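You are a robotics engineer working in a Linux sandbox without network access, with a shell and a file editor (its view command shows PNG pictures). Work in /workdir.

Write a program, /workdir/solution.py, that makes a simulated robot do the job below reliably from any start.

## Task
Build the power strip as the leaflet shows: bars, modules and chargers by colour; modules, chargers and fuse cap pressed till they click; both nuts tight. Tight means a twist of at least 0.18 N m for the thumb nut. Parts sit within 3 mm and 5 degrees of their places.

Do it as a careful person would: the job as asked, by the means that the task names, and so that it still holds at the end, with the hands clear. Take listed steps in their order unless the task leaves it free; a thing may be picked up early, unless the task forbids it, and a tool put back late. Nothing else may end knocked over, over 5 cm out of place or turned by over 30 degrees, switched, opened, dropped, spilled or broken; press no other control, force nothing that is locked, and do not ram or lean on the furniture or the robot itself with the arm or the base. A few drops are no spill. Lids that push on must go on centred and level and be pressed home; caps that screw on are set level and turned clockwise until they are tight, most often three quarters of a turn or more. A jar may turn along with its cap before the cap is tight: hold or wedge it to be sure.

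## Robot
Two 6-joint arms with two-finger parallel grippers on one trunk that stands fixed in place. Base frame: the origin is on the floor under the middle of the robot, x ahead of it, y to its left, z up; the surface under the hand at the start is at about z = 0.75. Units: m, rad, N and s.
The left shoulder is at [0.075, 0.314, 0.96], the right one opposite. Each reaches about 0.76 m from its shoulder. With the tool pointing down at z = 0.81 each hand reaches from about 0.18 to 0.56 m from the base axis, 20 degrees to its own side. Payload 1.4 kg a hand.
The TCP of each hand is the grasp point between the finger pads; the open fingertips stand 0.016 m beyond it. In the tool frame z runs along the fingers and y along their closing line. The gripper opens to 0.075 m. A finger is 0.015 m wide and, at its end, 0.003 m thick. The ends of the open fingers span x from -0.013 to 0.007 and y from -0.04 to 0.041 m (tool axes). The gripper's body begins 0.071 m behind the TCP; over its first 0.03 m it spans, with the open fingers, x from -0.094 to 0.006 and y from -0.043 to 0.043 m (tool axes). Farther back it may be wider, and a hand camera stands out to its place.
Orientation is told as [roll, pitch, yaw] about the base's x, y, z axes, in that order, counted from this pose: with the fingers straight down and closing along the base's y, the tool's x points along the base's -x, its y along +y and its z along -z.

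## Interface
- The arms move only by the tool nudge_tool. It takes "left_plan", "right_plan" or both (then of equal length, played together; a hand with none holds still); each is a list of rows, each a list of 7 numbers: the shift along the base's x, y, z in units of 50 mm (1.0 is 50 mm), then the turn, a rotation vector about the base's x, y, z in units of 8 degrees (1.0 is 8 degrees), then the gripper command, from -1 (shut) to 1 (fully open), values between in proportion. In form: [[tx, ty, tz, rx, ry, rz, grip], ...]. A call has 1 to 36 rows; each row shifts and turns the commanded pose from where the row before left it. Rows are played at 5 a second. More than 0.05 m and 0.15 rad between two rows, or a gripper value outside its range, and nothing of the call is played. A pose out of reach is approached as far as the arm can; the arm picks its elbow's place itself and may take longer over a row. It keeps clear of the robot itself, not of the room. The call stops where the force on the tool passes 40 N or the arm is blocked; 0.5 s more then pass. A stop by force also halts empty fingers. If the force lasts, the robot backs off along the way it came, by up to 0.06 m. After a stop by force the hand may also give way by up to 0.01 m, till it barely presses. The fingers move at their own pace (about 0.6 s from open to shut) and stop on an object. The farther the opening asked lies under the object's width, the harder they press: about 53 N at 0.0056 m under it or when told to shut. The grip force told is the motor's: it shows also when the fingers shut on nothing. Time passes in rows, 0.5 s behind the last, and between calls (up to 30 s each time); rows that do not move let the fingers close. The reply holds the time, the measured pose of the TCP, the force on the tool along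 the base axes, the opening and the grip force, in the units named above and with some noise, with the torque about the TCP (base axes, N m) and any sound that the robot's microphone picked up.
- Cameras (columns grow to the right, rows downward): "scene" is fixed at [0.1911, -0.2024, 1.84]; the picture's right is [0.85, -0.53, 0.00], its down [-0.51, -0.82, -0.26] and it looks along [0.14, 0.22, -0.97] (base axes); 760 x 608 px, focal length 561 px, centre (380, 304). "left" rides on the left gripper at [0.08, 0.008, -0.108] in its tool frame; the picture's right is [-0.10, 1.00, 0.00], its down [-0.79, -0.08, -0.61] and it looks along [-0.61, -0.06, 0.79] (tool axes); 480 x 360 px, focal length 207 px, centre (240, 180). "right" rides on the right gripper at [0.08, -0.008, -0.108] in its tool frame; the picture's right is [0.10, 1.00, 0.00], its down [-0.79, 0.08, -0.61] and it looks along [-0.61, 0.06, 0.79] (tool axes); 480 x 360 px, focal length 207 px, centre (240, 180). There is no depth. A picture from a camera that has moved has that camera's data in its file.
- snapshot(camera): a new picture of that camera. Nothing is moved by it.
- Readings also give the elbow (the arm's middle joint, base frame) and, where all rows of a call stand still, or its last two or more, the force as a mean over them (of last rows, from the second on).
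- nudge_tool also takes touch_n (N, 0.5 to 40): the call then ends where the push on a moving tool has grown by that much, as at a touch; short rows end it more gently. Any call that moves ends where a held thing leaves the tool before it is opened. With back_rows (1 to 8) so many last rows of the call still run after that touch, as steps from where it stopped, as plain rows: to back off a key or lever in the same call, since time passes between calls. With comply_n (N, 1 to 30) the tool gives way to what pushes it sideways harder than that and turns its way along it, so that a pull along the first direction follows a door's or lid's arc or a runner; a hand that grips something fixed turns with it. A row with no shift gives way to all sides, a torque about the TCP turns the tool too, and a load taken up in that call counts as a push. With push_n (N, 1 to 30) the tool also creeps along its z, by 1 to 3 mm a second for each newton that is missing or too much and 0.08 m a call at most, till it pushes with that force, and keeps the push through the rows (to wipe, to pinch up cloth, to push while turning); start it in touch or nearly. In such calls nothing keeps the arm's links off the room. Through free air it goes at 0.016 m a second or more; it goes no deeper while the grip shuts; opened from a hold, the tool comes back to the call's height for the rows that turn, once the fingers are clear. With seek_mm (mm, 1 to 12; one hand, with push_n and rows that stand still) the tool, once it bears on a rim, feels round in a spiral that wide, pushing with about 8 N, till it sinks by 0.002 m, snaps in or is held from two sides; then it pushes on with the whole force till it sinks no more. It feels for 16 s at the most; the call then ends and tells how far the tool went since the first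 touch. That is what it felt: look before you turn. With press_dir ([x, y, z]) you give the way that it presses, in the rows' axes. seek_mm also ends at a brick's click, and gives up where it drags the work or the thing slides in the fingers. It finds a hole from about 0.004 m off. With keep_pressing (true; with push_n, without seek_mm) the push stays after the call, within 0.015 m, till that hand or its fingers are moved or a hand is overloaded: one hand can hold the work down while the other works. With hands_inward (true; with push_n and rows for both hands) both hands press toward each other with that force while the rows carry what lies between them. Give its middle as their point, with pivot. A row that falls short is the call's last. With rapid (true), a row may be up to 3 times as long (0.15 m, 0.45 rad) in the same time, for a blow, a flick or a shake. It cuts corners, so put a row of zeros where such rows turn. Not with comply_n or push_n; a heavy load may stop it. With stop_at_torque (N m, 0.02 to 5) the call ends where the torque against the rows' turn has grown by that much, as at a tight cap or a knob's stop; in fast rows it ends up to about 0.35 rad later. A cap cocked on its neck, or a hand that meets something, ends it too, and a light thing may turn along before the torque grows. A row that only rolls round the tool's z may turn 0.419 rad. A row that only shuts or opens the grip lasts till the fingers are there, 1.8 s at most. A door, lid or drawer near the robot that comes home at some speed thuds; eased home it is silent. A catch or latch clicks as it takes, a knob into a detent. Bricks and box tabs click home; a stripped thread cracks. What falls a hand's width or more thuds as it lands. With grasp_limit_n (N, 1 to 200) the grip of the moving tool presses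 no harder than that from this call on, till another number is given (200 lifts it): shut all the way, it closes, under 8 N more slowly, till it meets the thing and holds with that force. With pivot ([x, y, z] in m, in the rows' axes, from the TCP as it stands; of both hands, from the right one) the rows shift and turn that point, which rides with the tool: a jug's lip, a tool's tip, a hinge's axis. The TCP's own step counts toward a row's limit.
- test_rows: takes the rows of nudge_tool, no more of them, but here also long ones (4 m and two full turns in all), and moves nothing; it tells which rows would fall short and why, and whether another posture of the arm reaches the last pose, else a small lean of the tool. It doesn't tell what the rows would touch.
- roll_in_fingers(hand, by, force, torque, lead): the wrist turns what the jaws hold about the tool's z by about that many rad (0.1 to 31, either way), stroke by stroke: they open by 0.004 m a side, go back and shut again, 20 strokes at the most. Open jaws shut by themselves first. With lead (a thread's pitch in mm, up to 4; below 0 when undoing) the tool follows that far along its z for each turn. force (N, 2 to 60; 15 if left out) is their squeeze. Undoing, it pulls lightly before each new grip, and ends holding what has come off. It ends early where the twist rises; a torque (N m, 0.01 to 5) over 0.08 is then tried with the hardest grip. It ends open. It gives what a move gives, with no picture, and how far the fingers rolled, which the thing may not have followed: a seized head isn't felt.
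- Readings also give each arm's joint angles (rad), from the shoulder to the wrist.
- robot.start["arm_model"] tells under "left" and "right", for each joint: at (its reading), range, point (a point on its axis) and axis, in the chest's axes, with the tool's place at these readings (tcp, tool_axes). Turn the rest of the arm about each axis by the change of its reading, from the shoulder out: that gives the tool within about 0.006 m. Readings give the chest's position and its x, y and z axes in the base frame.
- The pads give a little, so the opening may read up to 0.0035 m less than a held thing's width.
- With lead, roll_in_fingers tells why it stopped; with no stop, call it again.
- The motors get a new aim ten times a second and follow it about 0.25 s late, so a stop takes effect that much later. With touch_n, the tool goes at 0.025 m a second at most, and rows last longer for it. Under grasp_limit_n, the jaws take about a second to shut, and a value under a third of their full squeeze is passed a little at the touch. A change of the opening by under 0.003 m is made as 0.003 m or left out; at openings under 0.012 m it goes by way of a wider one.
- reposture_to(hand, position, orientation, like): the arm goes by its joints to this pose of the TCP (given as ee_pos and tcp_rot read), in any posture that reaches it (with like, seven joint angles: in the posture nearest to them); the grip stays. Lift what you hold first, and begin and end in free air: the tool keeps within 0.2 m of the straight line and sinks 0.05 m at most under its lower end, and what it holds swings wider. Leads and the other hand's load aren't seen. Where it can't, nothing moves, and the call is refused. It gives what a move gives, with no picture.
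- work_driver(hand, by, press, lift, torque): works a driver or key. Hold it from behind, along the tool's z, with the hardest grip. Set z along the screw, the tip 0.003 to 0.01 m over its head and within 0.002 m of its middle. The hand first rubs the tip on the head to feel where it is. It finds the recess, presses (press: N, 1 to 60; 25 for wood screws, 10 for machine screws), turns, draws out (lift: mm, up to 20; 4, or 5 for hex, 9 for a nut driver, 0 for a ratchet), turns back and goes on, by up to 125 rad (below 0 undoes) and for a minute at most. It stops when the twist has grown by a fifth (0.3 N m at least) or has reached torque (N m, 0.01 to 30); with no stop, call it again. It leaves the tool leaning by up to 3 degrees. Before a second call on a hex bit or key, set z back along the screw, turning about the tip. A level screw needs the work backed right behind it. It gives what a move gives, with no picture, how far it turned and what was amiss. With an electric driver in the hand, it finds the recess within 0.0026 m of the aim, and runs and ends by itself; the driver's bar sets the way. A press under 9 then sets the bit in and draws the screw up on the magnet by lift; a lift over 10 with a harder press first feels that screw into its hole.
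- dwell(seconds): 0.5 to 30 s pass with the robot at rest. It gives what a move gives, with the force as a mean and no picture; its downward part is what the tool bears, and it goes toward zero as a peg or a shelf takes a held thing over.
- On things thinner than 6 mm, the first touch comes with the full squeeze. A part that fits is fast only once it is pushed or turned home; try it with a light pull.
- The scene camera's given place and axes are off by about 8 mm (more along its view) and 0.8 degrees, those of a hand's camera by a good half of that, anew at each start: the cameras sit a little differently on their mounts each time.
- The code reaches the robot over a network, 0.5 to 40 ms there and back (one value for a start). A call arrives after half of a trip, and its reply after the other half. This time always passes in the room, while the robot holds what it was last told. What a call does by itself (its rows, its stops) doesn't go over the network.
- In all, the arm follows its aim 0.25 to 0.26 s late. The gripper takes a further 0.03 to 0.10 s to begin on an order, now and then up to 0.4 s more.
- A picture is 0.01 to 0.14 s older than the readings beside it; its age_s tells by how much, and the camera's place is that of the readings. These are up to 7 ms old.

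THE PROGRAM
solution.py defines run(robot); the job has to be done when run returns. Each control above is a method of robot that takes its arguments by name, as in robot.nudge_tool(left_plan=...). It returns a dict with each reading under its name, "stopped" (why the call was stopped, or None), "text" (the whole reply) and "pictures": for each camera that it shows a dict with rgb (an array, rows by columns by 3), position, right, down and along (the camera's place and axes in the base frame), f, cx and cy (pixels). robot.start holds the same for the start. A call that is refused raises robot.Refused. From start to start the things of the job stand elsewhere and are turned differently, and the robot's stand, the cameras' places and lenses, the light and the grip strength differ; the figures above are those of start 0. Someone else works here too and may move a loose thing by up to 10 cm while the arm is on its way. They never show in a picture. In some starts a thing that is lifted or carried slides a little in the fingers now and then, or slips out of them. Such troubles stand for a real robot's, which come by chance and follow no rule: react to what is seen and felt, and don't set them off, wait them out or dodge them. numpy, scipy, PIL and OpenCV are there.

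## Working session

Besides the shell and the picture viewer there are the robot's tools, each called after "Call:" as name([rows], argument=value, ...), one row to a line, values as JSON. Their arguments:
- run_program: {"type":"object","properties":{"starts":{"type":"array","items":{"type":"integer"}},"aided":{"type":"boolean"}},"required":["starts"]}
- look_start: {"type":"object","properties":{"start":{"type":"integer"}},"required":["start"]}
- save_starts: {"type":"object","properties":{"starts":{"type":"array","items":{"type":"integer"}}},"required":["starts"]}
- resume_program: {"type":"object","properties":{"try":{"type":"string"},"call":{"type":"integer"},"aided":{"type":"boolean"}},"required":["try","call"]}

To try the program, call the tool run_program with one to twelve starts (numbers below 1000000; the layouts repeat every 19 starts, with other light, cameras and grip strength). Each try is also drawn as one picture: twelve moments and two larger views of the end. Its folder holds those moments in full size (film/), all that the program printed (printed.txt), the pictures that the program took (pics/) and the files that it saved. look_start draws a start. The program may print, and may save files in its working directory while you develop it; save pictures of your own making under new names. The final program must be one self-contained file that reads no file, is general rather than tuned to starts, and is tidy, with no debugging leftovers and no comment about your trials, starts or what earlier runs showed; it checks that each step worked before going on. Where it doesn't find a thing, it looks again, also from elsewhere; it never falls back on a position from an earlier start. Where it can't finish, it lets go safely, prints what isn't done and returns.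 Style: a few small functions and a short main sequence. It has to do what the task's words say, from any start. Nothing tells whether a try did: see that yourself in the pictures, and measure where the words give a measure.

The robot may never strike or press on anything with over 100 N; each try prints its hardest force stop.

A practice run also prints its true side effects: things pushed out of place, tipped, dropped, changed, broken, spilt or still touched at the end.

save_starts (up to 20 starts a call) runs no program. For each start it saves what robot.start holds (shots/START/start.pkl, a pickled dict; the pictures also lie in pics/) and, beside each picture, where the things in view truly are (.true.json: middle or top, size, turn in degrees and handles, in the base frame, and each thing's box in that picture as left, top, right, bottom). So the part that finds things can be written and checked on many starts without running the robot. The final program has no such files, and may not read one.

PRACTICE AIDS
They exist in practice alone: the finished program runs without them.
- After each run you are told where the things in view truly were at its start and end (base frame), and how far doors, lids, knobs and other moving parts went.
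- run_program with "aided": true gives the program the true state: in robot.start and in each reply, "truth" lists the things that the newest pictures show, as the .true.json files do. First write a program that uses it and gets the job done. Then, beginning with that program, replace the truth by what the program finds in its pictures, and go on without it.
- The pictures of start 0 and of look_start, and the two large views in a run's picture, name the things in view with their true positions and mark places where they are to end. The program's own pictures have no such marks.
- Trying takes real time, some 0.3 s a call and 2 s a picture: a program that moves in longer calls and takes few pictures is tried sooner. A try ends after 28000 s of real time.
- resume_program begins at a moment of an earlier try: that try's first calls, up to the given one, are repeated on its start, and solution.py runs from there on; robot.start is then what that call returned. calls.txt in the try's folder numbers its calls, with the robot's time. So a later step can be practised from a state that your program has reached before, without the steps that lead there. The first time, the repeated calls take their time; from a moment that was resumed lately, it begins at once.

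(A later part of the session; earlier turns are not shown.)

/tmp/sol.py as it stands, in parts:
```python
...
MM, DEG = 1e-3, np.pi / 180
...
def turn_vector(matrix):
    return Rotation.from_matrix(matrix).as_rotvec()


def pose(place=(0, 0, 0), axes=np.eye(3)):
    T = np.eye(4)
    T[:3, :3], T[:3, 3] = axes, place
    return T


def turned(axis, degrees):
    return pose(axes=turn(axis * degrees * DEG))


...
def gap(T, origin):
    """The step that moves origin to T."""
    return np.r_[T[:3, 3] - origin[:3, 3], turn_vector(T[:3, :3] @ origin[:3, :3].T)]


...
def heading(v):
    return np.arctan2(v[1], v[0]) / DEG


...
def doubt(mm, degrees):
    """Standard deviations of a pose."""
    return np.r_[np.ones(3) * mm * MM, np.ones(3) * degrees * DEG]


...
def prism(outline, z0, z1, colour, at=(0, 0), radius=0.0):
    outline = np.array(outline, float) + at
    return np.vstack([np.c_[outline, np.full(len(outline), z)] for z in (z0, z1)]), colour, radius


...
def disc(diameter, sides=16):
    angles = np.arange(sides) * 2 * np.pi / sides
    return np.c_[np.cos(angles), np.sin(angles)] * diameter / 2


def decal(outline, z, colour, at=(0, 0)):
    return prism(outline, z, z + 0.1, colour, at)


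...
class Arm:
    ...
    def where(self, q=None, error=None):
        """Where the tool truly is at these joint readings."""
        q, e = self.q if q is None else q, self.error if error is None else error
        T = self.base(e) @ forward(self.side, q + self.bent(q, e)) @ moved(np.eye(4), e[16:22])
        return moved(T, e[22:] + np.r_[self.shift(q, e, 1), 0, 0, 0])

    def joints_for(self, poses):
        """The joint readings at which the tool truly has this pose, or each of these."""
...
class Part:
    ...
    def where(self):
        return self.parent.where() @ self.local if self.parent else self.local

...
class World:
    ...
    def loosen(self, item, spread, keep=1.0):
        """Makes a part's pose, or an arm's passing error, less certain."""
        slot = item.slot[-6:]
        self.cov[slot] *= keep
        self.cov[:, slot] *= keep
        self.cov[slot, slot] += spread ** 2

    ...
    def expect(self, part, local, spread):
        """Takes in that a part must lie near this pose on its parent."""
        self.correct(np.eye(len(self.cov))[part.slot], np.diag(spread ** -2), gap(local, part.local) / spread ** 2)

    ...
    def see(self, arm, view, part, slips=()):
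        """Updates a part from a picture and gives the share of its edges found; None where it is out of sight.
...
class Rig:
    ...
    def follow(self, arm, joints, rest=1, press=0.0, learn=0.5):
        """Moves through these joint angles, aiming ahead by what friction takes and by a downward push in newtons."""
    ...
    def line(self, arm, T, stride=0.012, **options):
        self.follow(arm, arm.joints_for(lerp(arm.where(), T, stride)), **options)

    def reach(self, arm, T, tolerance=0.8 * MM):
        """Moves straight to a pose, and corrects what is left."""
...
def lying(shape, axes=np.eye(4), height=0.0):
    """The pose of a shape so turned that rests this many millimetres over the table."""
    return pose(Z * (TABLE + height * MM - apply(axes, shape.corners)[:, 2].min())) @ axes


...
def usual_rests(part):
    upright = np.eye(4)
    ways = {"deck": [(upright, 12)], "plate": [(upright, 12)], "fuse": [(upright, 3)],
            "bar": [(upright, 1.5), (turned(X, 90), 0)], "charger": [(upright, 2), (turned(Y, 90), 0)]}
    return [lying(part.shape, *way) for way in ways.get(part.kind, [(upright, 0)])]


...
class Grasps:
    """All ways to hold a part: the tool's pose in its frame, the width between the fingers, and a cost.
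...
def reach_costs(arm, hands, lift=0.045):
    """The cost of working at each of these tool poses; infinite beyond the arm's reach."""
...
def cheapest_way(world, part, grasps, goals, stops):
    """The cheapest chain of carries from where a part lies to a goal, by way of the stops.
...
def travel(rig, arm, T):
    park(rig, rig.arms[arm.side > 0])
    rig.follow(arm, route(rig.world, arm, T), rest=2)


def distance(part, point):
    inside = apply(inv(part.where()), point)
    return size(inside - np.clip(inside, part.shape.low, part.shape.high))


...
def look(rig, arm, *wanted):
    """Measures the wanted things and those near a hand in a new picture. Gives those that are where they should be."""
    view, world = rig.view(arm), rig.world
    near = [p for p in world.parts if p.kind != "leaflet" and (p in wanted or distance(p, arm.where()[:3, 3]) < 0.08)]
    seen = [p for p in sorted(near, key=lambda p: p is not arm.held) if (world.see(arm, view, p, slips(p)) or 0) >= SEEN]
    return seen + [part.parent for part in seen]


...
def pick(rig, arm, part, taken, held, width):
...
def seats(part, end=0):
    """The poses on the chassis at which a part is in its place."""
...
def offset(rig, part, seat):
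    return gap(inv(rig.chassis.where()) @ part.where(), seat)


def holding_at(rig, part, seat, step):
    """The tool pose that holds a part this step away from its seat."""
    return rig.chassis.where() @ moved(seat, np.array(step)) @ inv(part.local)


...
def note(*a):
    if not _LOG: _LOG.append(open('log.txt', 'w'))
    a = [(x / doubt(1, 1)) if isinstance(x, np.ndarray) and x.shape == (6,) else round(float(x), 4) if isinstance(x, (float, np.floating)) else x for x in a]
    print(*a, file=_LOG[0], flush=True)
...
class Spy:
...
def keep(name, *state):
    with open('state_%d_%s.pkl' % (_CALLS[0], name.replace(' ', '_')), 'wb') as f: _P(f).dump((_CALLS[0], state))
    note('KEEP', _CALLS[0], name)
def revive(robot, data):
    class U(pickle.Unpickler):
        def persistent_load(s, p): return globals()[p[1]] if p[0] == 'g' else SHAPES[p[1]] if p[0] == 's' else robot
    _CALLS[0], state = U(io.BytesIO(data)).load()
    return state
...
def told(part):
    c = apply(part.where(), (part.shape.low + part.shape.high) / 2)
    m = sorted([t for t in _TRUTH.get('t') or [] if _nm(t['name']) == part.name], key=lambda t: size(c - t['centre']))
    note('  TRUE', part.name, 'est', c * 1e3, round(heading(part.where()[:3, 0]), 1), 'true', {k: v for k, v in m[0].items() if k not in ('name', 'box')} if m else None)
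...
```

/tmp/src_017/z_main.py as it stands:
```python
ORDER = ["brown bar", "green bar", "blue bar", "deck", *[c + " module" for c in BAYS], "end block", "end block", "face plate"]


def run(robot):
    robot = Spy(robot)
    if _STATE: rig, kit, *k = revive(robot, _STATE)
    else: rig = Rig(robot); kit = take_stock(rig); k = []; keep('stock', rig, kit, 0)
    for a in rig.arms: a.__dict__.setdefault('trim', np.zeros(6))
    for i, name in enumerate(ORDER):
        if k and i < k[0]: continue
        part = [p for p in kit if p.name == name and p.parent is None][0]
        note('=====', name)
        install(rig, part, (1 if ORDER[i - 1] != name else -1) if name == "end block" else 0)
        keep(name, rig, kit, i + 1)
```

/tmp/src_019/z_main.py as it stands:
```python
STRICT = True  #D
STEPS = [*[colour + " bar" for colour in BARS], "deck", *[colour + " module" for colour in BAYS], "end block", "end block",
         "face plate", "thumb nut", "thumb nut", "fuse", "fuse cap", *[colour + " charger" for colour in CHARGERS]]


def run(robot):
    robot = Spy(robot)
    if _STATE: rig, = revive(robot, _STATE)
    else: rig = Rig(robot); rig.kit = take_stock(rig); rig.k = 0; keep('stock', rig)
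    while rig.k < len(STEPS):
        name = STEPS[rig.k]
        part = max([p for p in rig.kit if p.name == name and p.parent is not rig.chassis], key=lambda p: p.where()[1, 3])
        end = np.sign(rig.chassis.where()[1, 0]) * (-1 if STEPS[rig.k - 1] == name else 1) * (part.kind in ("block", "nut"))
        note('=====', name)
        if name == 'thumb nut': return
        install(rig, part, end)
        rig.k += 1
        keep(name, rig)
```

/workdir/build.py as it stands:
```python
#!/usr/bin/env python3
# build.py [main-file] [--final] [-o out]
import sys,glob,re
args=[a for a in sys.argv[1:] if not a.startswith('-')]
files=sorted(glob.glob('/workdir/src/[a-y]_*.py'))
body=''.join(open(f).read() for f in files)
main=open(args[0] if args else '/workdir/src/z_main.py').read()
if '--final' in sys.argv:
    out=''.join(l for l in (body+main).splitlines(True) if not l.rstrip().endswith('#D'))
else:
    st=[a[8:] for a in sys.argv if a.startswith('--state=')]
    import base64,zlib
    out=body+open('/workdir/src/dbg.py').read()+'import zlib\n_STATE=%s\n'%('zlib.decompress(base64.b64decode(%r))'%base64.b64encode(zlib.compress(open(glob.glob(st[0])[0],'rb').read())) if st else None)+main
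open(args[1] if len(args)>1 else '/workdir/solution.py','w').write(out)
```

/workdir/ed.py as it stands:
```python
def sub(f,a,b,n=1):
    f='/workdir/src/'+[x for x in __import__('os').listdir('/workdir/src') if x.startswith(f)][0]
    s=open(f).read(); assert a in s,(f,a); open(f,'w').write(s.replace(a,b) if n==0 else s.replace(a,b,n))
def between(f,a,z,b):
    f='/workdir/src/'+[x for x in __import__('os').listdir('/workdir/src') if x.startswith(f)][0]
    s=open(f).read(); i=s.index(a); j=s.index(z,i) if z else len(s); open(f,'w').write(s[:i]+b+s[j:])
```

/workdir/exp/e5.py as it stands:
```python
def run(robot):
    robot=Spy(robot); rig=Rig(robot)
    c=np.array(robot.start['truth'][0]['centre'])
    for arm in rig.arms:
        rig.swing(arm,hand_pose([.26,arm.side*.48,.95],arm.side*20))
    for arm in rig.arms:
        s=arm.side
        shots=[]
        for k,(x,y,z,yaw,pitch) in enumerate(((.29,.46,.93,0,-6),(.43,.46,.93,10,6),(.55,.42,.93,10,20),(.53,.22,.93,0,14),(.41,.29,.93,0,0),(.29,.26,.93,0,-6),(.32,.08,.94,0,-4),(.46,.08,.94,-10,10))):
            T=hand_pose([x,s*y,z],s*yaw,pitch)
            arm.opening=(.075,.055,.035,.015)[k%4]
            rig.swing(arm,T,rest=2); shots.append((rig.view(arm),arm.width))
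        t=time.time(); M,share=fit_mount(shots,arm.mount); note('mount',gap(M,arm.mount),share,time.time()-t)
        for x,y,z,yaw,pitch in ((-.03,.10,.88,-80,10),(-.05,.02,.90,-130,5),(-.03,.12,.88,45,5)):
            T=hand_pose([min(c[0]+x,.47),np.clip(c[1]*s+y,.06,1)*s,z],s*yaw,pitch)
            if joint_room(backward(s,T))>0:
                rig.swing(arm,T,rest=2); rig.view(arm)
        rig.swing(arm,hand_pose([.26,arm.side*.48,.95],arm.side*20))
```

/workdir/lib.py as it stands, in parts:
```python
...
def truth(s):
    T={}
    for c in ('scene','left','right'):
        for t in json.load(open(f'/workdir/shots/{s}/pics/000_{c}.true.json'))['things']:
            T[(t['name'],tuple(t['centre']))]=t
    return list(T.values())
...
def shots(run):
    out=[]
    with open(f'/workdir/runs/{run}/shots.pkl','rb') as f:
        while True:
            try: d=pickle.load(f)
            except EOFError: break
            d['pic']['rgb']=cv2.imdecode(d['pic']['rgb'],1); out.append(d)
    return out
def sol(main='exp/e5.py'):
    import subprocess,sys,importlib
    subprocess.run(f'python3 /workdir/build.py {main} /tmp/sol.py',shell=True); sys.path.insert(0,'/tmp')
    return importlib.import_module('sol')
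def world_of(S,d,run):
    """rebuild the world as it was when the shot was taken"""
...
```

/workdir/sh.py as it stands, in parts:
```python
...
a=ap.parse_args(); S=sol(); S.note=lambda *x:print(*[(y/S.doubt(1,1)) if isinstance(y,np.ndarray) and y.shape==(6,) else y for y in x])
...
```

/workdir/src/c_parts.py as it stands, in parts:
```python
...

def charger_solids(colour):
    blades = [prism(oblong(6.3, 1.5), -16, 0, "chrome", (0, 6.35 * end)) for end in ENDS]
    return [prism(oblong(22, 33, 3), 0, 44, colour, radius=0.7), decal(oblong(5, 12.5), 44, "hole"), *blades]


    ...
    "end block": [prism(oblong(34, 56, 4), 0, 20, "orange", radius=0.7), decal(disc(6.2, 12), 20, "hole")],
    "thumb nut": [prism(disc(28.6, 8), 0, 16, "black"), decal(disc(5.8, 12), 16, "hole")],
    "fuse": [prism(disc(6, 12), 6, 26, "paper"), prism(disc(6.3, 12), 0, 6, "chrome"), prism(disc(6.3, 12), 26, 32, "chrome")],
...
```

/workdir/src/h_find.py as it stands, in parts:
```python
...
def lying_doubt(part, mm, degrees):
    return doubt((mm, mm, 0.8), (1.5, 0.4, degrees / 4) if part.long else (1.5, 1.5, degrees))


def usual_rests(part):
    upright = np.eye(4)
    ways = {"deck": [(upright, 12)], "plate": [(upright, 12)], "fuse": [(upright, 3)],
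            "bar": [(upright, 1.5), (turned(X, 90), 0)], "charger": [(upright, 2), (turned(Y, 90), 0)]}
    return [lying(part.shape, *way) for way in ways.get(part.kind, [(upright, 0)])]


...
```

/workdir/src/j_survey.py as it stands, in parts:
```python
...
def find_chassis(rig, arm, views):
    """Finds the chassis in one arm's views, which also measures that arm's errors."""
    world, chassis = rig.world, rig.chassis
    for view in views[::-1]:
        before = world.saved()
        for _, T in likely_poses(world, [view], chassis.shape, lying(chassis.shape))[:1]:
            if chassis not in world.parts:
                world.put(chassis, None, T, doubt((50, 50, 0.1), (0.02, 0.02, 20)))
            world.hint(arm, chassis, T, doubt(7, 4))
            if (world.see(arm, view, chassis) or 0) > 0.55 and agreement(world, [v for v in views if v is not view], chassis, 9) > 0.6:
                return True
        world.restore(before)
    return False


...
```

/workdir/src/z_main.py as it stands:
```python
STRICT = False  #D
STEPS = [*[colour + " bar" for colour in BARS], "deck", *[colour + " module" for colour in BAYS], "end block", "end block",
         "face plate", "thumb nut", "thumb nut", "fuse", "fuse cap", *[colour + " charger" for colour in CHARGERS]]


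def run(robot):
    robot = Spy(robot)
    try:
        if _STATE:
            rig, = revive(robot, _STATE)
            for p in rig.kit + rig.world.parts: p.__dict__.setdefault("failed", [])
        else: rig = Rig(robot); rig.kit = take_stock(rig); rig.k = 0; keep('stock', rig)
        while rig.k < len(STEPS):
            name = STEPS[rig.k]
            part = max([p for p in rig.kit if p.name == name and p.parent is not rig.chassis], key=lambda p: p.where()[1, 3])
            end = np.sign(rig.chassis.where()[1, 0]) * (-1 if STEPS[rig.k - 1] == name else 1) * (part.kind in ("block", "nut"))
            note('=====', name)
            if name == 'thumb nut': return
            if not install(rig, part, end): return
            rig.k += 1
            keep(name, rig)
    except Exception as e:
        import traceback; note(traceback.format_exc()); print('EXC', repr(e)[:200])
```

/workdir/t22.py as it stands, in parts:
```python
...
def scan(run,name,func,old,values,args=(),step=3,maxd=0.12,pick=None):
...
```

View /workdir/v/a.png

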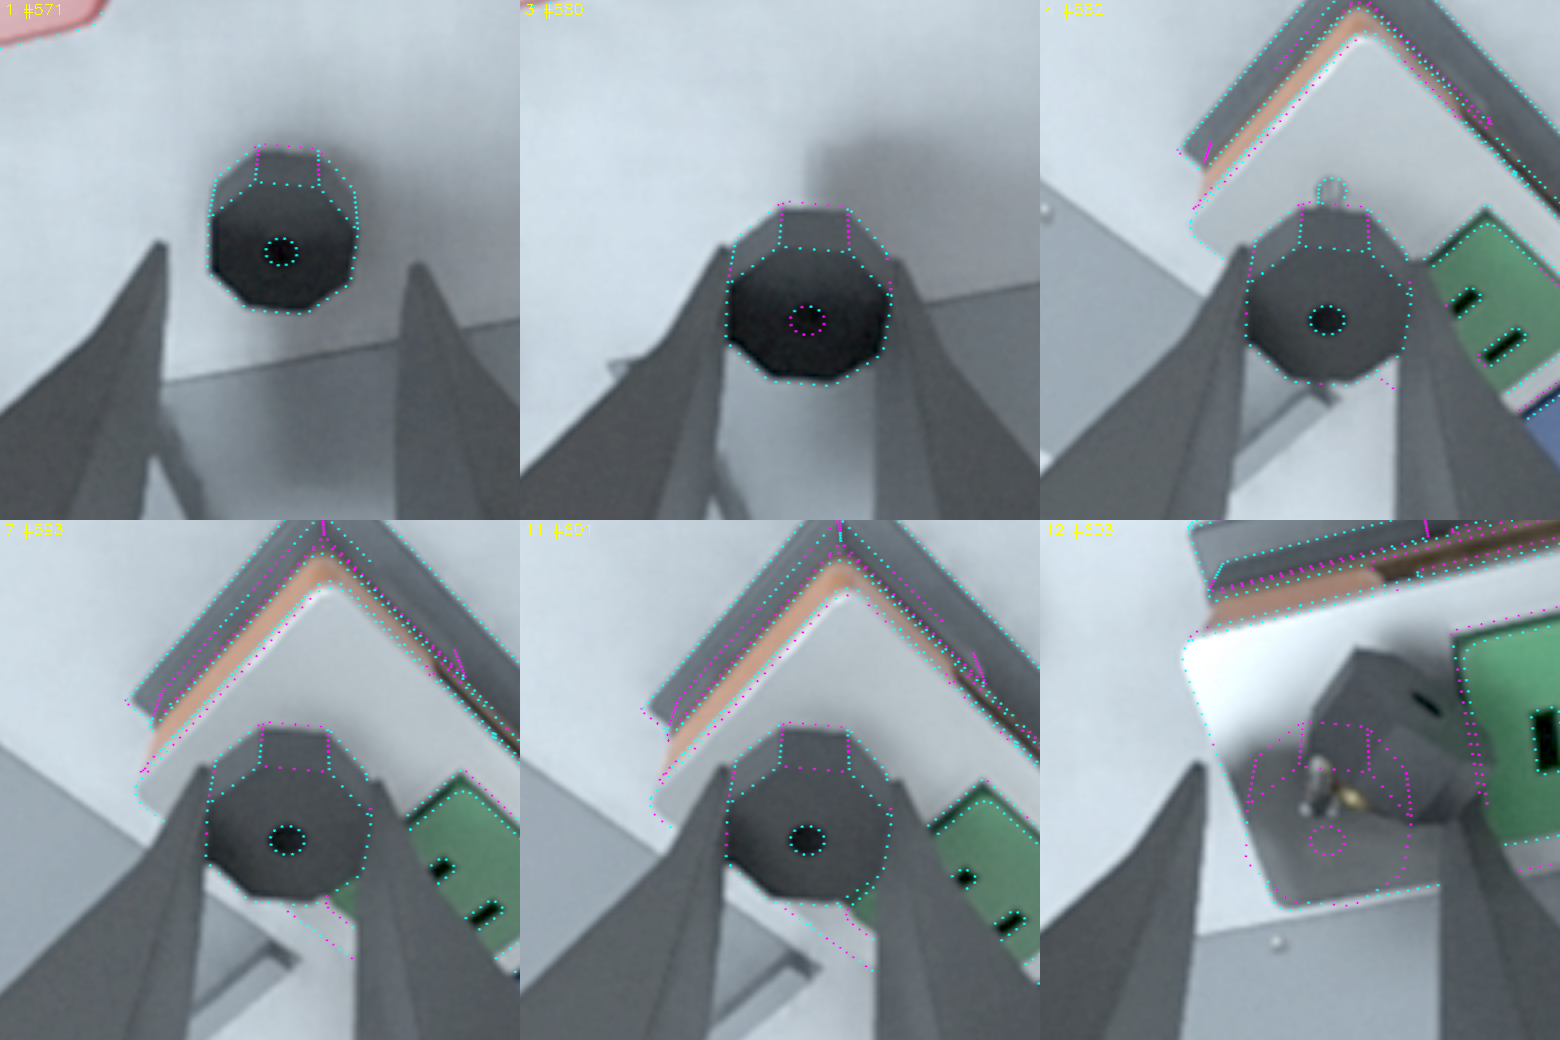

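```bash
cd /workdir && export OMP_NUM_THREADS=1; cat > t25.py <<'E'
from lib import *
import sys
S=sol(); S.note=lambda *a:None
run=sys.argv[1]; sh=shots(run)
for i in map(int,sys.argv[2:]):
    print(i,[(t['name'],t['centre'],t['size'],t['foot_top_z'],t['tilt']) for t in sh[i]['truth'] if 'nut' in t['name']][-1:])
    w,arm,v=world_of(S,sh[i],run)
    for k,p in enumerate(w.parts):
      if S.distance(p,arm.where()[:3,3])<.08 and p.kind!='leaflet':
        w,arm,v=world_of(S,sh[i],run); p=w.parts[k]
        w.cov=np.eye(len(w.cov))*1e-10; w.loosen(p if p is arm.held else arm,S.doubt(3,1 if p is not arm.held else 4)); T0=arm.where(); P0=p.where()
        s=w.see(arm,v,p)
        if s: print('   ',p.name,round(s,2),S.gap(arm.where(),T0)/S.doubt(1,1)+S.gap(p.where(),P0)/S.doubt(1,1),np.sqrt(np.diag(w.cov)[arm.slot[-6:]])/S.doubt(1,1),p.local[:3,3]*1e3,S.turn_vector(p.local[:3,:3])[:2]/S.DEG)
E
python3 t25.py 023_start40 2 3 7 11
```

```text
2 [('thumb nut', [0.438, -0.291, 0.758], [0.029, 0.029, 0.017], [0.75, 0.767], 0)]
    chassis 0.86 [-1.1 -0.6  1.8  1.  -0.   0.1] [0.3 0.3 0.6 0.4 0.3 0.2] [387.1 -26.9 748.1] [0. 0.]
    end block 0.91 [ 0.9  1.4 -1.8  0.3  0.6  0.3] [0.4 0.5 0.8 0.4 0.4 0.3] [173.4  -0.2  33.1] [-0.2  0.3]
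    thumb nut 0.7 [-0.5  1.1  1.4  0.4  1.1 -0.2] [0.7 0.2 1.1 0.7 0.7 0.7] [ 437.6 -289.9  749.5] [-0.3 -1. ]
    red charger 0.89 [0.3 1.7 0.8 0.1 0.2 0.3] [0.3 0.6 0.9 0.4 0.5 0.4] [ 366.3 -306.   768.5] [-0.  -0.4]
    charger holder 0.74 [0.6 0.3 0.7 1.2 0.1 0.3] [0.2 0.3 1.1 0.4 0.6 0.1] [ 369.5 -366.3  750.3] [-0.4 -0.3]
3 [('thumb nut', [0.441, -0.289, 0.788], [0.029, 0.029, 0.017], [0.78, 0.797], 0)]
    chassis 0.81 [ 0.4  0.3 -1.9  0.3 -0.4 -0.1] [0.4 0.4 0.4 0.3 0.2 0.2] [387.3 -26.6 748.1] [0. 0.]
    face plate 0.94 [ 0.8  1.2 -2.  -0.1  0.   0. ] [0.5 0.4 1.1 0.4 0.4 0.2] [-0.4  0.  53.5] [ 0.3 -0.5]
    end block 0.93 [-0.   0.4 -2.1  0.7 -0.6 -0.2] [0.7 0.5 1.  0.5 0.7 0.4] [173.5  -0.3  33.3] [-0.5  0.3]
    thumb nut 0.75 [ 2.1 -0.2 -1.9 -0.3 -2.9 -0.3] [0. 0. 0. 0. 0. 0.] [-2.1  0.3 22. ] [ 98.  147.6]
    red charger 0.99 [ 0.   0.9 -0.1 -0.4  0.1  0.2] [0.2 0.5 1.1 0.3 0.7 0.4] [ 366.3 -306.1  768.7] [-0.  -0.5]
    charger holder 0.72 [ 0.2 -0.6 -1.3  0.1  0.1  0. ] [0.4 0.3 1.1 0.4 0.6 0.1] [ 369.4 -366.3  750.4] [-0.4 -0.3]
7 [('thumb nut', [0.396, -0.202, 0.832], [0.029, 0.029, 0.017], [0.822, 0.841], 3)]
    chassis 0.84 [-0.9 -0.2  1.  -0.1 -0.6 -0. ] [0.7 0.3 1.  0.2 0.5 0.1] [387.3 -26.7 748.1] [0. 0.]
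    deck 0.9 [ 0.3 -0.7 -0.  -0.1  0.  -0.1] [1.1 1.2 2.9 0.9 0.9 0.4] [ 0.1 -0.1 28.5] [0.1 0.1]
    face plate 0.77 [ 0.4  0.6 -2.1  0.4  0.2  0. ] [0.3 0.2 0.5 0.1 0.4 0.1] [-0.1 -0.3 54. ] [ 0.1 -0.6]
    blue module 0.61 [ 2.1 -1.1  1.1  0.3  0.3  0.8] [1.3 1.5 2.2 0.6 0.7 0.6] [75.1  0.4 33.9] [ 0.1 -1. ]
    green module 0.73 [ 1.3 -0.8  0.6  0.6  0.8 -0. ] [0.9 0.7 1.3 0.7 0.8 0.7] [125.    0.1  33.7] [-0.2 -0.2]
    end block 0.99 [ 0.2 -0.2 -0.2  0.1 -0.  -0.4] [1.  0.9 2.8 0.6 0.9 0.3] [173.4  -0.4  33.3] [-0.6  0.6]
    thumb nut 0.85 [ 0.9  0.8 -1.3  1.3 -1.6 -0.2] [0. 0. 0. 0. 0. 0.] [-1.8  0.1 21.5] [ 98.  147.5]
11 [('thumb nut', [0.396, -0.201, 0.828], [0.029, 0.029, 0.017], [0.818, 0.837], 3)]
    chassis 0.78 [-1.9  0.2  2.2 -0.3 -1.  -0. ] [0.6 0.3 1.  0.2 0.5 0.1] [387.4 -26.7 748.1] [0. 0.]
    deck 0.79 [-0.3 -1.1 -0.4  0.2 -0.  -0.4] [1.  1.1 2.9 0.9 0.9 0.3] [ 0.1 -0.1 28.5] [0.1 0.1]
    face plate 0.77 [ 0.6  0.4 -1.5  0.2  0.3  0.1] [0.3 0.2 0.5 0.1 0.4 0.1] [ 0.  -0.5 54.4] [ 0.1 -0.7]
    blue module 0.63 [ 1.6 -1.   0.6  0.4  0.2  0.5] [1.1 1.5 2.2 0.6 0.7 0.5] [75.1  0.5 33.9] [ 0.1 -1. ]
    green module 0.64 [ 1.6 -0.4  0.3  0.6  0.7  0.2] [0.9 0.7 1.4 0.7 0.8 0.6] [125.    0.1  33.6] [-0.2 -0.3]
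    end block 1.0 [ 0.1  0.  -0.  -0.1 -0.2 -0. ] [0.9 0.8 2.8 0.6 0.9 0.3] [173.3  -0.5  33.3] [-0.7  0.7]
    thumb nut 0.82 [ 0.7  0.8 -0.9  1.6 -1.3 -0.2] [0. 0. 0. 0. 0. 0.] [-1.7  0.3 21.2] [ 97.8 147.3]
```

```bash
cd /workdir && export OMP_NUM_THREADS=1; cat t22.py | head -40; python3 - <<'E'
from lib import *
seen={}
for s in range(19):
    for t in truth(s):
        seen.setdefault(t['name'],(t['size'],t['foot_top_z'],{k:v for k,v in t.items() if k not in('name','size','centre','yaw','tilt','foot_top_z','box')}))
for k,v in seen.items():
    if 'module' not in k or 'fuse' in k: print(k,v)
E
```

```text
# scan a dimension: replace text in the solids function, measure mean share + residual on close-up shots
from lib import *
import sys,inspect,re
S=sol(); S.note=lambda *a:None
def scan(run,name,func,old,values,args=(),step=3,maxd=0.12,pick=None):
    sh=shots(run)
    src=inspect.getsource(getattr(S,func)) if func else None
    items=[]
    for i,d in enumerate(sh):
        w,arm,v=world_of(S,d,run)
        for p in w.parts:
            if p.name!=name or S.distance(p,arm.where()[:3,3])>maxd: continue
            if pick and not pick(i,p,arm): continue
            items.append((w,arm,v,p))
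    items=items[::max(1,len(items)//24)]
    for val in values:
        ns=dict(vars(S)); s=src
        for o,n in zip(old,val): 
            assert o in s,o
            s=s.replace(o,n)
        exec(s,ns); shape=S.Shape(ns[func](*args)); out=[]
        for w,arm,v,p in items:
            C=arm.where()@arm.mount; T=S.inv(C)@p.where(); others=w.scene(C,p)
            T2,share,ev=S.fit_shape(v,shape,T,np.diag(S.doubt(1.5,.5)**2),others)
            e=S.visible_edges(v,shape,T2,others)
            if len(e.points)<40: continue
            o,wt,_=e.offsets(T2,1.5); out.append(e.weight@((wt>0)*np.exp(-o**2/(2*.4**2)))/e.weight.sum())
        print(name,val,len(out),np.mean(out).round(4))
if __name__=='__main__':
    R='017_start21'
    scan(R,'chassis','chassis_solids',['6, 26,',', 26, STUD'],[('6, %g,'%z,', %g, STUD'%z) for z in (25,26,27,28,29)],pick=lambda i,p,a:i<60,maxd=.2)
    scan(R,'chassis','chassis_solids',['0, 6,','6, 26',', 6, colour','6, 17'],[('0, %g,'%z,'%g, 28'%z,', %g, colour'%z,'%g, 17'%z) for z in (5,6,7,8,9)],pick=lambda i,p,a:i<60,maxd=.2)
    scan(R,'deck','deck_solids',['0, 4,',', 4, "h',', 4, 9',', 4, col'],[('0, %g,'%z,', %g, "h'%z,', %g, 9'%z,', %g, col'%z) for z in (3,4,5,6)])
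strip chassis ([0.39, 0.074, 0.069], [0.75, 0.819], {})
brown bus bar ([0.289, 0.003, 0.018], [0.75, 0.768], {})
green bus bar ([0.289, 0.003, 0.018], [0.752, 0.77], {})
blue bus bar ([0.289, 0.003, 0.018], [0.752, 0.77], {})
face plate ([0.38, 0.058, 0.004], [0.762, 0.766], {})
end block ([0.034, 0.056, 0.02], [0.75, 0.77], {})
fuse module ([0.044, 0.044, 0.032], [0.75, 0.782], {})
thumb nut ([0.029, 0.029, 0.017], [0.75, 0.767], {})
cartridge fuse ([0.006, 0.006, 0.032], [0.753, 0.785], {})
fuse cap ([0.021, 0.021, 0.024], [0.75, 0.774], {})
white test charger ([0.022, 0.033, 0.06], [0.75, 0.772], {})
```

```bash
cd /workdir && export OMP_NUM_THREADS=1; python3 - <<'E'
from ed import *
sub('c_','''    "thumb nut": [prism(disc(28.6, 8), 0, 16, "black"), decal(disc(5.8, 12), 16, "hole")],''','''    "thumb nut": nut_solids(),''')
sub('c_','def charger_solids','''def nut_solids():
    return [prism(disc(28.8, 8), 3, 17, "black"), decal(disc(5.8, 12), 17, "hole"), prism(disc(9, 12), 0, 3, "brass")]


def charger_solids''')
sub('j_','chassis.shape, lying(chassis.shape))','chassis.shape, *usual_rests(chassis))')
sub('h_','ways = {"deck"','ways = {"chassis": [(upright, 2)], "deck"')
sub('h_','(1.5, 1.5, degrees))','(0.6, 0.6, degrees))')
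E
cat > /tmp/q.py <<'E'
import sys; sys.path.insert(0,'/workdir')
from t22 import *
scan('023_start40','thumb nut','nut_solids',['8), 3, 17'],[('8), %g, 17'%z,) for z in (1,2,2.5,3,3.5,4,5)],pick=lambda i,p,a:i<8 and i!=2,maxd=.06)
scan('023_start40','thumb nut','nut_solids',['5.8'],[('%g'%z,) for z in (5,5.4,5.8,6.2)],pick=lambda i,p,a:i<8 and i!=2,maxd=.06)
E
python3 /tmp/q.py;  python3 sh.py 023_start40 12 13 14 15 -n -s 3 -c 120,60,360,240 -k 2 >/dev/null; python3 -c "
import cv2,numpy as np
im=cv2.imread('v/a.png'); cv2.imwrite('v/a.png',(255*(im/255.)**.6).astype(np.uint8)[:540])"
```

```text
thumb nut ('8), 1, 17',) 7 0.5735
thumb nut ('8), 2, 17',) 7 0.6592
thumb nut ('8), 2.5, 17',) 7 0.7026
thumb nut ('8), 3, 17',) 7 0.7338
thumb nut ('8), 3.5, 17',) 7 0.7404
thumb nut ('8), 4, 17',) 7 0.7256
thumb nut ('8), 5, 17',) 7 0.6602
thumb nut ('5',) 7 0.6528
thumb nut ('5.4',) 7 0.6816
thumb nut ('5.8',) 7 0.7338
thumb nut ('6.2',) 7 0.7596
```

View /workdir/v/a.png

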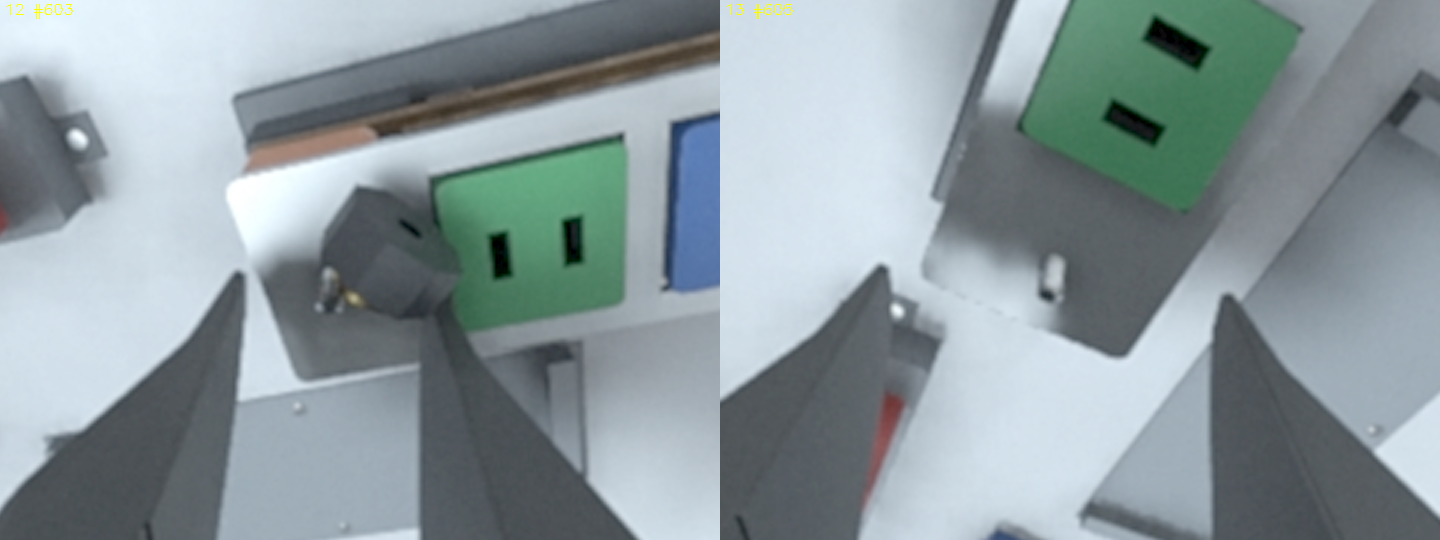

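```bash
cd /workdir && python3 - <<'E'
from ed import *
sub('c_','8), 3, 17, "black"), decal(disc(5.8, 12), 17, "hole"), prism(disc(9, 12), 0, 3,','8), 3.3, 17, "black"), decal(disc(6.2, 12), 17, "hole"), prism(disc(8, 12), 0, 3.3,')
E
cat > exp/e12.py <<'E'
STRICT=True
def run(robot):
  robot = Spy(robot); rig, = revive(robot, _STATE); w = rig.world
  for p in rig.kit + rig.world.parts: p.__dict__.setdefault("failed", [])
  w.loosen(rig.chassis, doubt((0,0,.1),0)); rig.chassis.local[2,3] += .002
  for a in w.arms: w.cov[a.slot[2], a.slot[2]] += .002 ** 2
  for p in w.parts:
      if p.parent is None and p is not rig.chassis: w.loosen(p, doubt((0,0,1),0)); p.local[2,3] += .001
      if p.kind == 'nut': w.expect(p, pose(p.local[:3,3]) @ turned(Z, heading(p.local[:3,0])), doubt(50, (.2,.2,50)))
  try:
    part = max([p for p in rig.kit if p.name == 'thumb nut'], key=lambda p: p.where()[1, 3]); S = seats(part, 1)
    arm, grasp, i = cheapest_way(w, part, Grasps(part), [rig.chassis.where() @ s for s in S], []); seat = S[i]
    pick(rig, arm, part, *grasp)
    while np.isfinite(reach_costs(arm, holding_at(rig, part, seat @ turned(Z, 10), Z * 0))): seat = seat @ turned(Z, 5)
    travel(rig, arm, holding_at(rig, part, seat, Z * 35 * MM)); note('q', arm.q[:5] / DEG, arm.q[5] / DEG)
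    for h in (25, 18, 16, 16):
        look(rig, arm, part, rig.chassis); rig.reach(arm, holding_at(rig, part, seat, Z * h * MM), .7 * MM); note('off', offset(rig, part, seat))
    keep('over', rig, part, arm, seat); told(part); told(rig.chassis)
    for k in [*range(16), 0]:
        aside = 0.4 * MM * np.sqrt(k) * np.array([np.cos(2.4 * k), np.sin(2.4 * k)])
        rig.follow(arm, arm.joints_for([holding_at(rig, part, seat, [*aside, l * MM]) for l in (18, 18, 15, 12, 10, 8)]), learn=np.array([.4, .4, 0, 0, 0, .4]))
        note('hop', offset(rig, part, seat), arm.force)
        if offset(rig, part, seat)[2] < 9.5 * MM: break
    look(rig, arm); told(part)
    for a in range(20, 181, 20):
        rig.line(arm, holding_at(rig, part, seat @ turned(Z, -a), Z * offset(rig, part, seat)[2]), press=3, learn=0); note('turn', a, offset(rig, part, seat), arm.force)
    look(rig, arm); told(part)
    for pull in (1, 2, 3):
        rig.follow(arm, [arm.q], press=-pull, learn=0); note('pull', offset(rig, part, seat), arm.force)
    look(rig, arm); told(part)
  except Exception as e:
    import traceback; note(traceback.format_exc()); print('EXC', repr(e)[:200])
E
python3 build.py exp/e12.py '--state=runs/020_start40/state_566*'
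```

```text
(no output)
```

Call:
resume_program(try="020_start40", call=566, aided=true)

```text
start 40: the program ran to its end; ended at 761 s after 44 calls; force stops 0; side effects: rail nut1 is still touched; picture: runs/024_start40/film.png
truly, at the start (base frame, m): strip chassis middle [0.388, -0.029, 0.784], turned -87.0 degrees; brown bus bar middle [0.496, 0.162, 0.761], turned -87.0 degrees; green bus bar middle [0.529, 0.164, 0.761], turned -87.0 degrees; blue bus bar middle [0.463, 0.16, 0.761], turned -87.0 degrees; module deck middle [0.541, -0.195, 0.766], turned -94.0 degrees; face plate middle [0.253, -0.08, 0.764], turned -82.0 degrees; end block middle [0.358, -0.256, 0.761], turned -93.0 degrees; end block middle [0.331, -0.453, 0.76], turned 4.0 degrees; fuse module middle [0.246, 0.267, 0.766], turned -74.0 degrees; lamp module middle [0.314, 0.272, 0.765], turned -81.0 degrees; white socket module middle [0.227, 0.366, 0.764], turned 22.0 degrees; red socket module middle [0.399, 0.227, 0.764], turned -87.0 degrees; blue socket module middle [0.248, 0.178, 0.764], turned 59.0 degrees; usb module middle [0.414, 0.467, 0.764], turned 73.0 degrees; thumb nut middle [0.296, -0.369, 0.758], turned -33.0 degrees; thumb nut middle [0.438, -0.291, 0.758], turned -173.0 degrees
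truly, at the end (base frame, m): strip chassis middle [0.388, -0.029, 0.784], turned -87.0 degrees; module deck middle [0.388, -0.028, 0.782], turned -87.0 degrees; face plate middle [0.388, -0.028, 0.805], turned -87.0 degrees; end block middle [0.379, 0.144, 0.793], turned -86.0 degrees; end block middle [0.397, -0.201, 0.793], turned 93.0 degrees; cartridge fuse middle [0.398, 0.307, 0.769], turned -87.0 degrees; fuse module middle [0.382, 0.097, 0.799], turned -87.0 degrees; lamp module middle [0.384, 0.047, 0.799], turned -87.0 degrees; white socket module middle [0.387, -0.003, 0.797], turned -87.0 degrees; red socket module middle [0.389, -0.053, 0.797], turned -86.0 degrees; blue socket module middle [0.392, -0.103, 0.797], turned 93.0 degrees; usb module middle [0.394, -0.153, 0.797], turned -87.0 degrees; thumb nut middle [0.296, -0.369, 0.758], turned -33.0 degrees; thumb nut middle [0.396, -0.2, 0.821], turned 154.0 degrees; fuse cap middle [0.571, 0.257, 0.762], turned 107.0 degrees; white test charger middle [0.492, -0.507, 0.761], turned -33.0 degrees
```

```bash
cd /workdir; ./lg 024 '^see|shot|miss|route|w [0-9.]+$' | cut -c1-300 | head -90
```

```text
way thumb nut 3.0218 [(1, 1484, 14)] 24 5
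 TRUE thumb nut est [ 437.4 -289.8 758.3] 52.6 true {[0.438, -0.291, 0.758], 'yaw': -173.0, 'tilt': 0}
 TRUE thumb nut est [ 438.4 -290.1 786.9] 52.6 true {[0.439, -0.291, 0.787], 'yaw': -172.0, 'tilt': 0}
in hand [-0.4 0.2 0.7 0. -0.5 -0. ] 0.026
q [ 23.5 19.7 108.9 52.2 -0.5] 109.8854
off [-0.1 0.5 24.2 0.2 -0. -0.1]
off [-0.2 0.8 17.6 0. -0.1 -0. ]
off [-0.1 -0.1 16.5 -0.1 -0.1 0. ]
off [-0.2 -0.2 16.3 0.1 -0. 0. ]
KEEP 592 over
 TRUE thumb nut est [ 395.5 -198.7 831.9] -162.0 true {[0.398, -0.2, 0.833], 'yaw': -27.0, 'tilt': 0}
 TRUE chassis est [386.8 -27.1 785.6] -87.0 true {[0.388, -0.029, 0.784], 'yaw': -87.0, 'tilt': 0}
hop [-0.2 0.1 10.2 -0.1 -0.1 -0.1] [-0.8 -0.7 1.1]
hop [-0.1 -0.1 10. -0. -0. -0. ] [-1.4 -0.4 1.8]
hop [ 0.1 -0.4 7.6 -0.1 -0.1 -0. ] [-0.4 -0.2 0.6]
 TRUE thumb nut est [ 395. -199. 823.9] -162.0 true {[0.397, -0.2, 0.825], 'yaw': -27.0, 'tilt': 0}
turn 20 [ 0.8 -1.3 4.7 -1. -0.1 -20.5] [-3.1 -1.3 0.1]
turn 40 [ -0.8 -1.5 4.2 -0.5 -0.4 -39.7] [-3.5 -1.7 2.2]
turn 60 [ 0.3 -0.8 4.1 -0.5 -0.1 -59.6] [-2.4 -0.9 2.4]
turn 80 [ 0.3 -0.7 4.1 -0.3 -0.4 -79.7] [-2. -1.8 1.7]
turn 100 [ 0.4 -0.6 4.1 -0.3 -0. -99.4] [ 0.3 -0.9 2.9]
turn 120 [ 0.1 -0.3 4.1 -0.2 0.1 -119.5] [ 1.1 -0.2 3.4]
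turn 140 [ 0.5 -0. 4.4 -0.2 0.4 -139.9] [ 1.5 -1.2 1.6]
turn 160 [ -0.1 -0.2 4.1 0.3 0.2 -159.1] [-0.8 -1.5 2.8]
turn 180 [ 0.5 -0. 4.2 -0. 0.3 -179.4] [ 0.7 -0.4 3.4]
 TRUE thumb nut est [ 396.2 -199.9 820.6] 18.9 true {[0.396, -0.2, 0.821], 'yaw': 154.0, 'tilt': 0}
pull [ 1. 0.4 5.1 -0.5 0.4 -179.1] [-0.1 0.6 0.2]
pull [ 0.8 0.5 5.2 -0.6 0.5 -179.1] [ 1.1 -0.1 -1.5]
pull [ 0.9 0. 5.5 -0.6 0.3 -179.1] [-0.2 0.8 -3.5]
 TRUE thumb nut est [ 396.2 -200. 820.6] 18.9 true {[0.396, -0.2, 0.821], 'yaw': 154.0, 'tilt': 0}
```

```bash
cd /workdir && wc src/*.py && ls exp runs
```

```text
   97   290  2224 src/a_geo.py
   66   432  3518 src/b_shape.py
   94   759  5302 src/c_parts.py
  182  1339 10725 src/d_view.py
   52   388  3130 src/dbg.py
  142  1135  8315 src/e_arm.py
  154   836  7052 src/f_world.py
   74   418  3544 src/g_motion.py
  193  1270 10043 src/h_find.py
  156  1353  9500 src/i_plan.py
   85   538  4198 src/j_survey.py
  287  1722 12811 src/k_skills.py
   23   150  1151 src/z_main.py
 1605 10630 81513 total
exp:
base.py
e1.py
e10.py
e11.py
e12.py
e2.py
e3.py
e4.py
e5.py
e6.py
e7.py
e8.py
e9.py

runs:
002_start1
003_start0
004_start0
004_start12
004_start3
005_start0
006_start3
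007_start19
007_start20
007_start22
007_start26
008_start24
008_start25
008_start27
008_start28
008_start29
008_start30
008_start33
008_start36
008_start37
009_start21
010_start21
011_start21
012_start21
013_start21
014_start21
015_start21
016_start21
017_start21
018_start39
018_start40
018_start41
018_start45
019_start41
020_start39
020_start40
020_start41
020_start45
021_start7
022_start40
023_start40
024_start40
```

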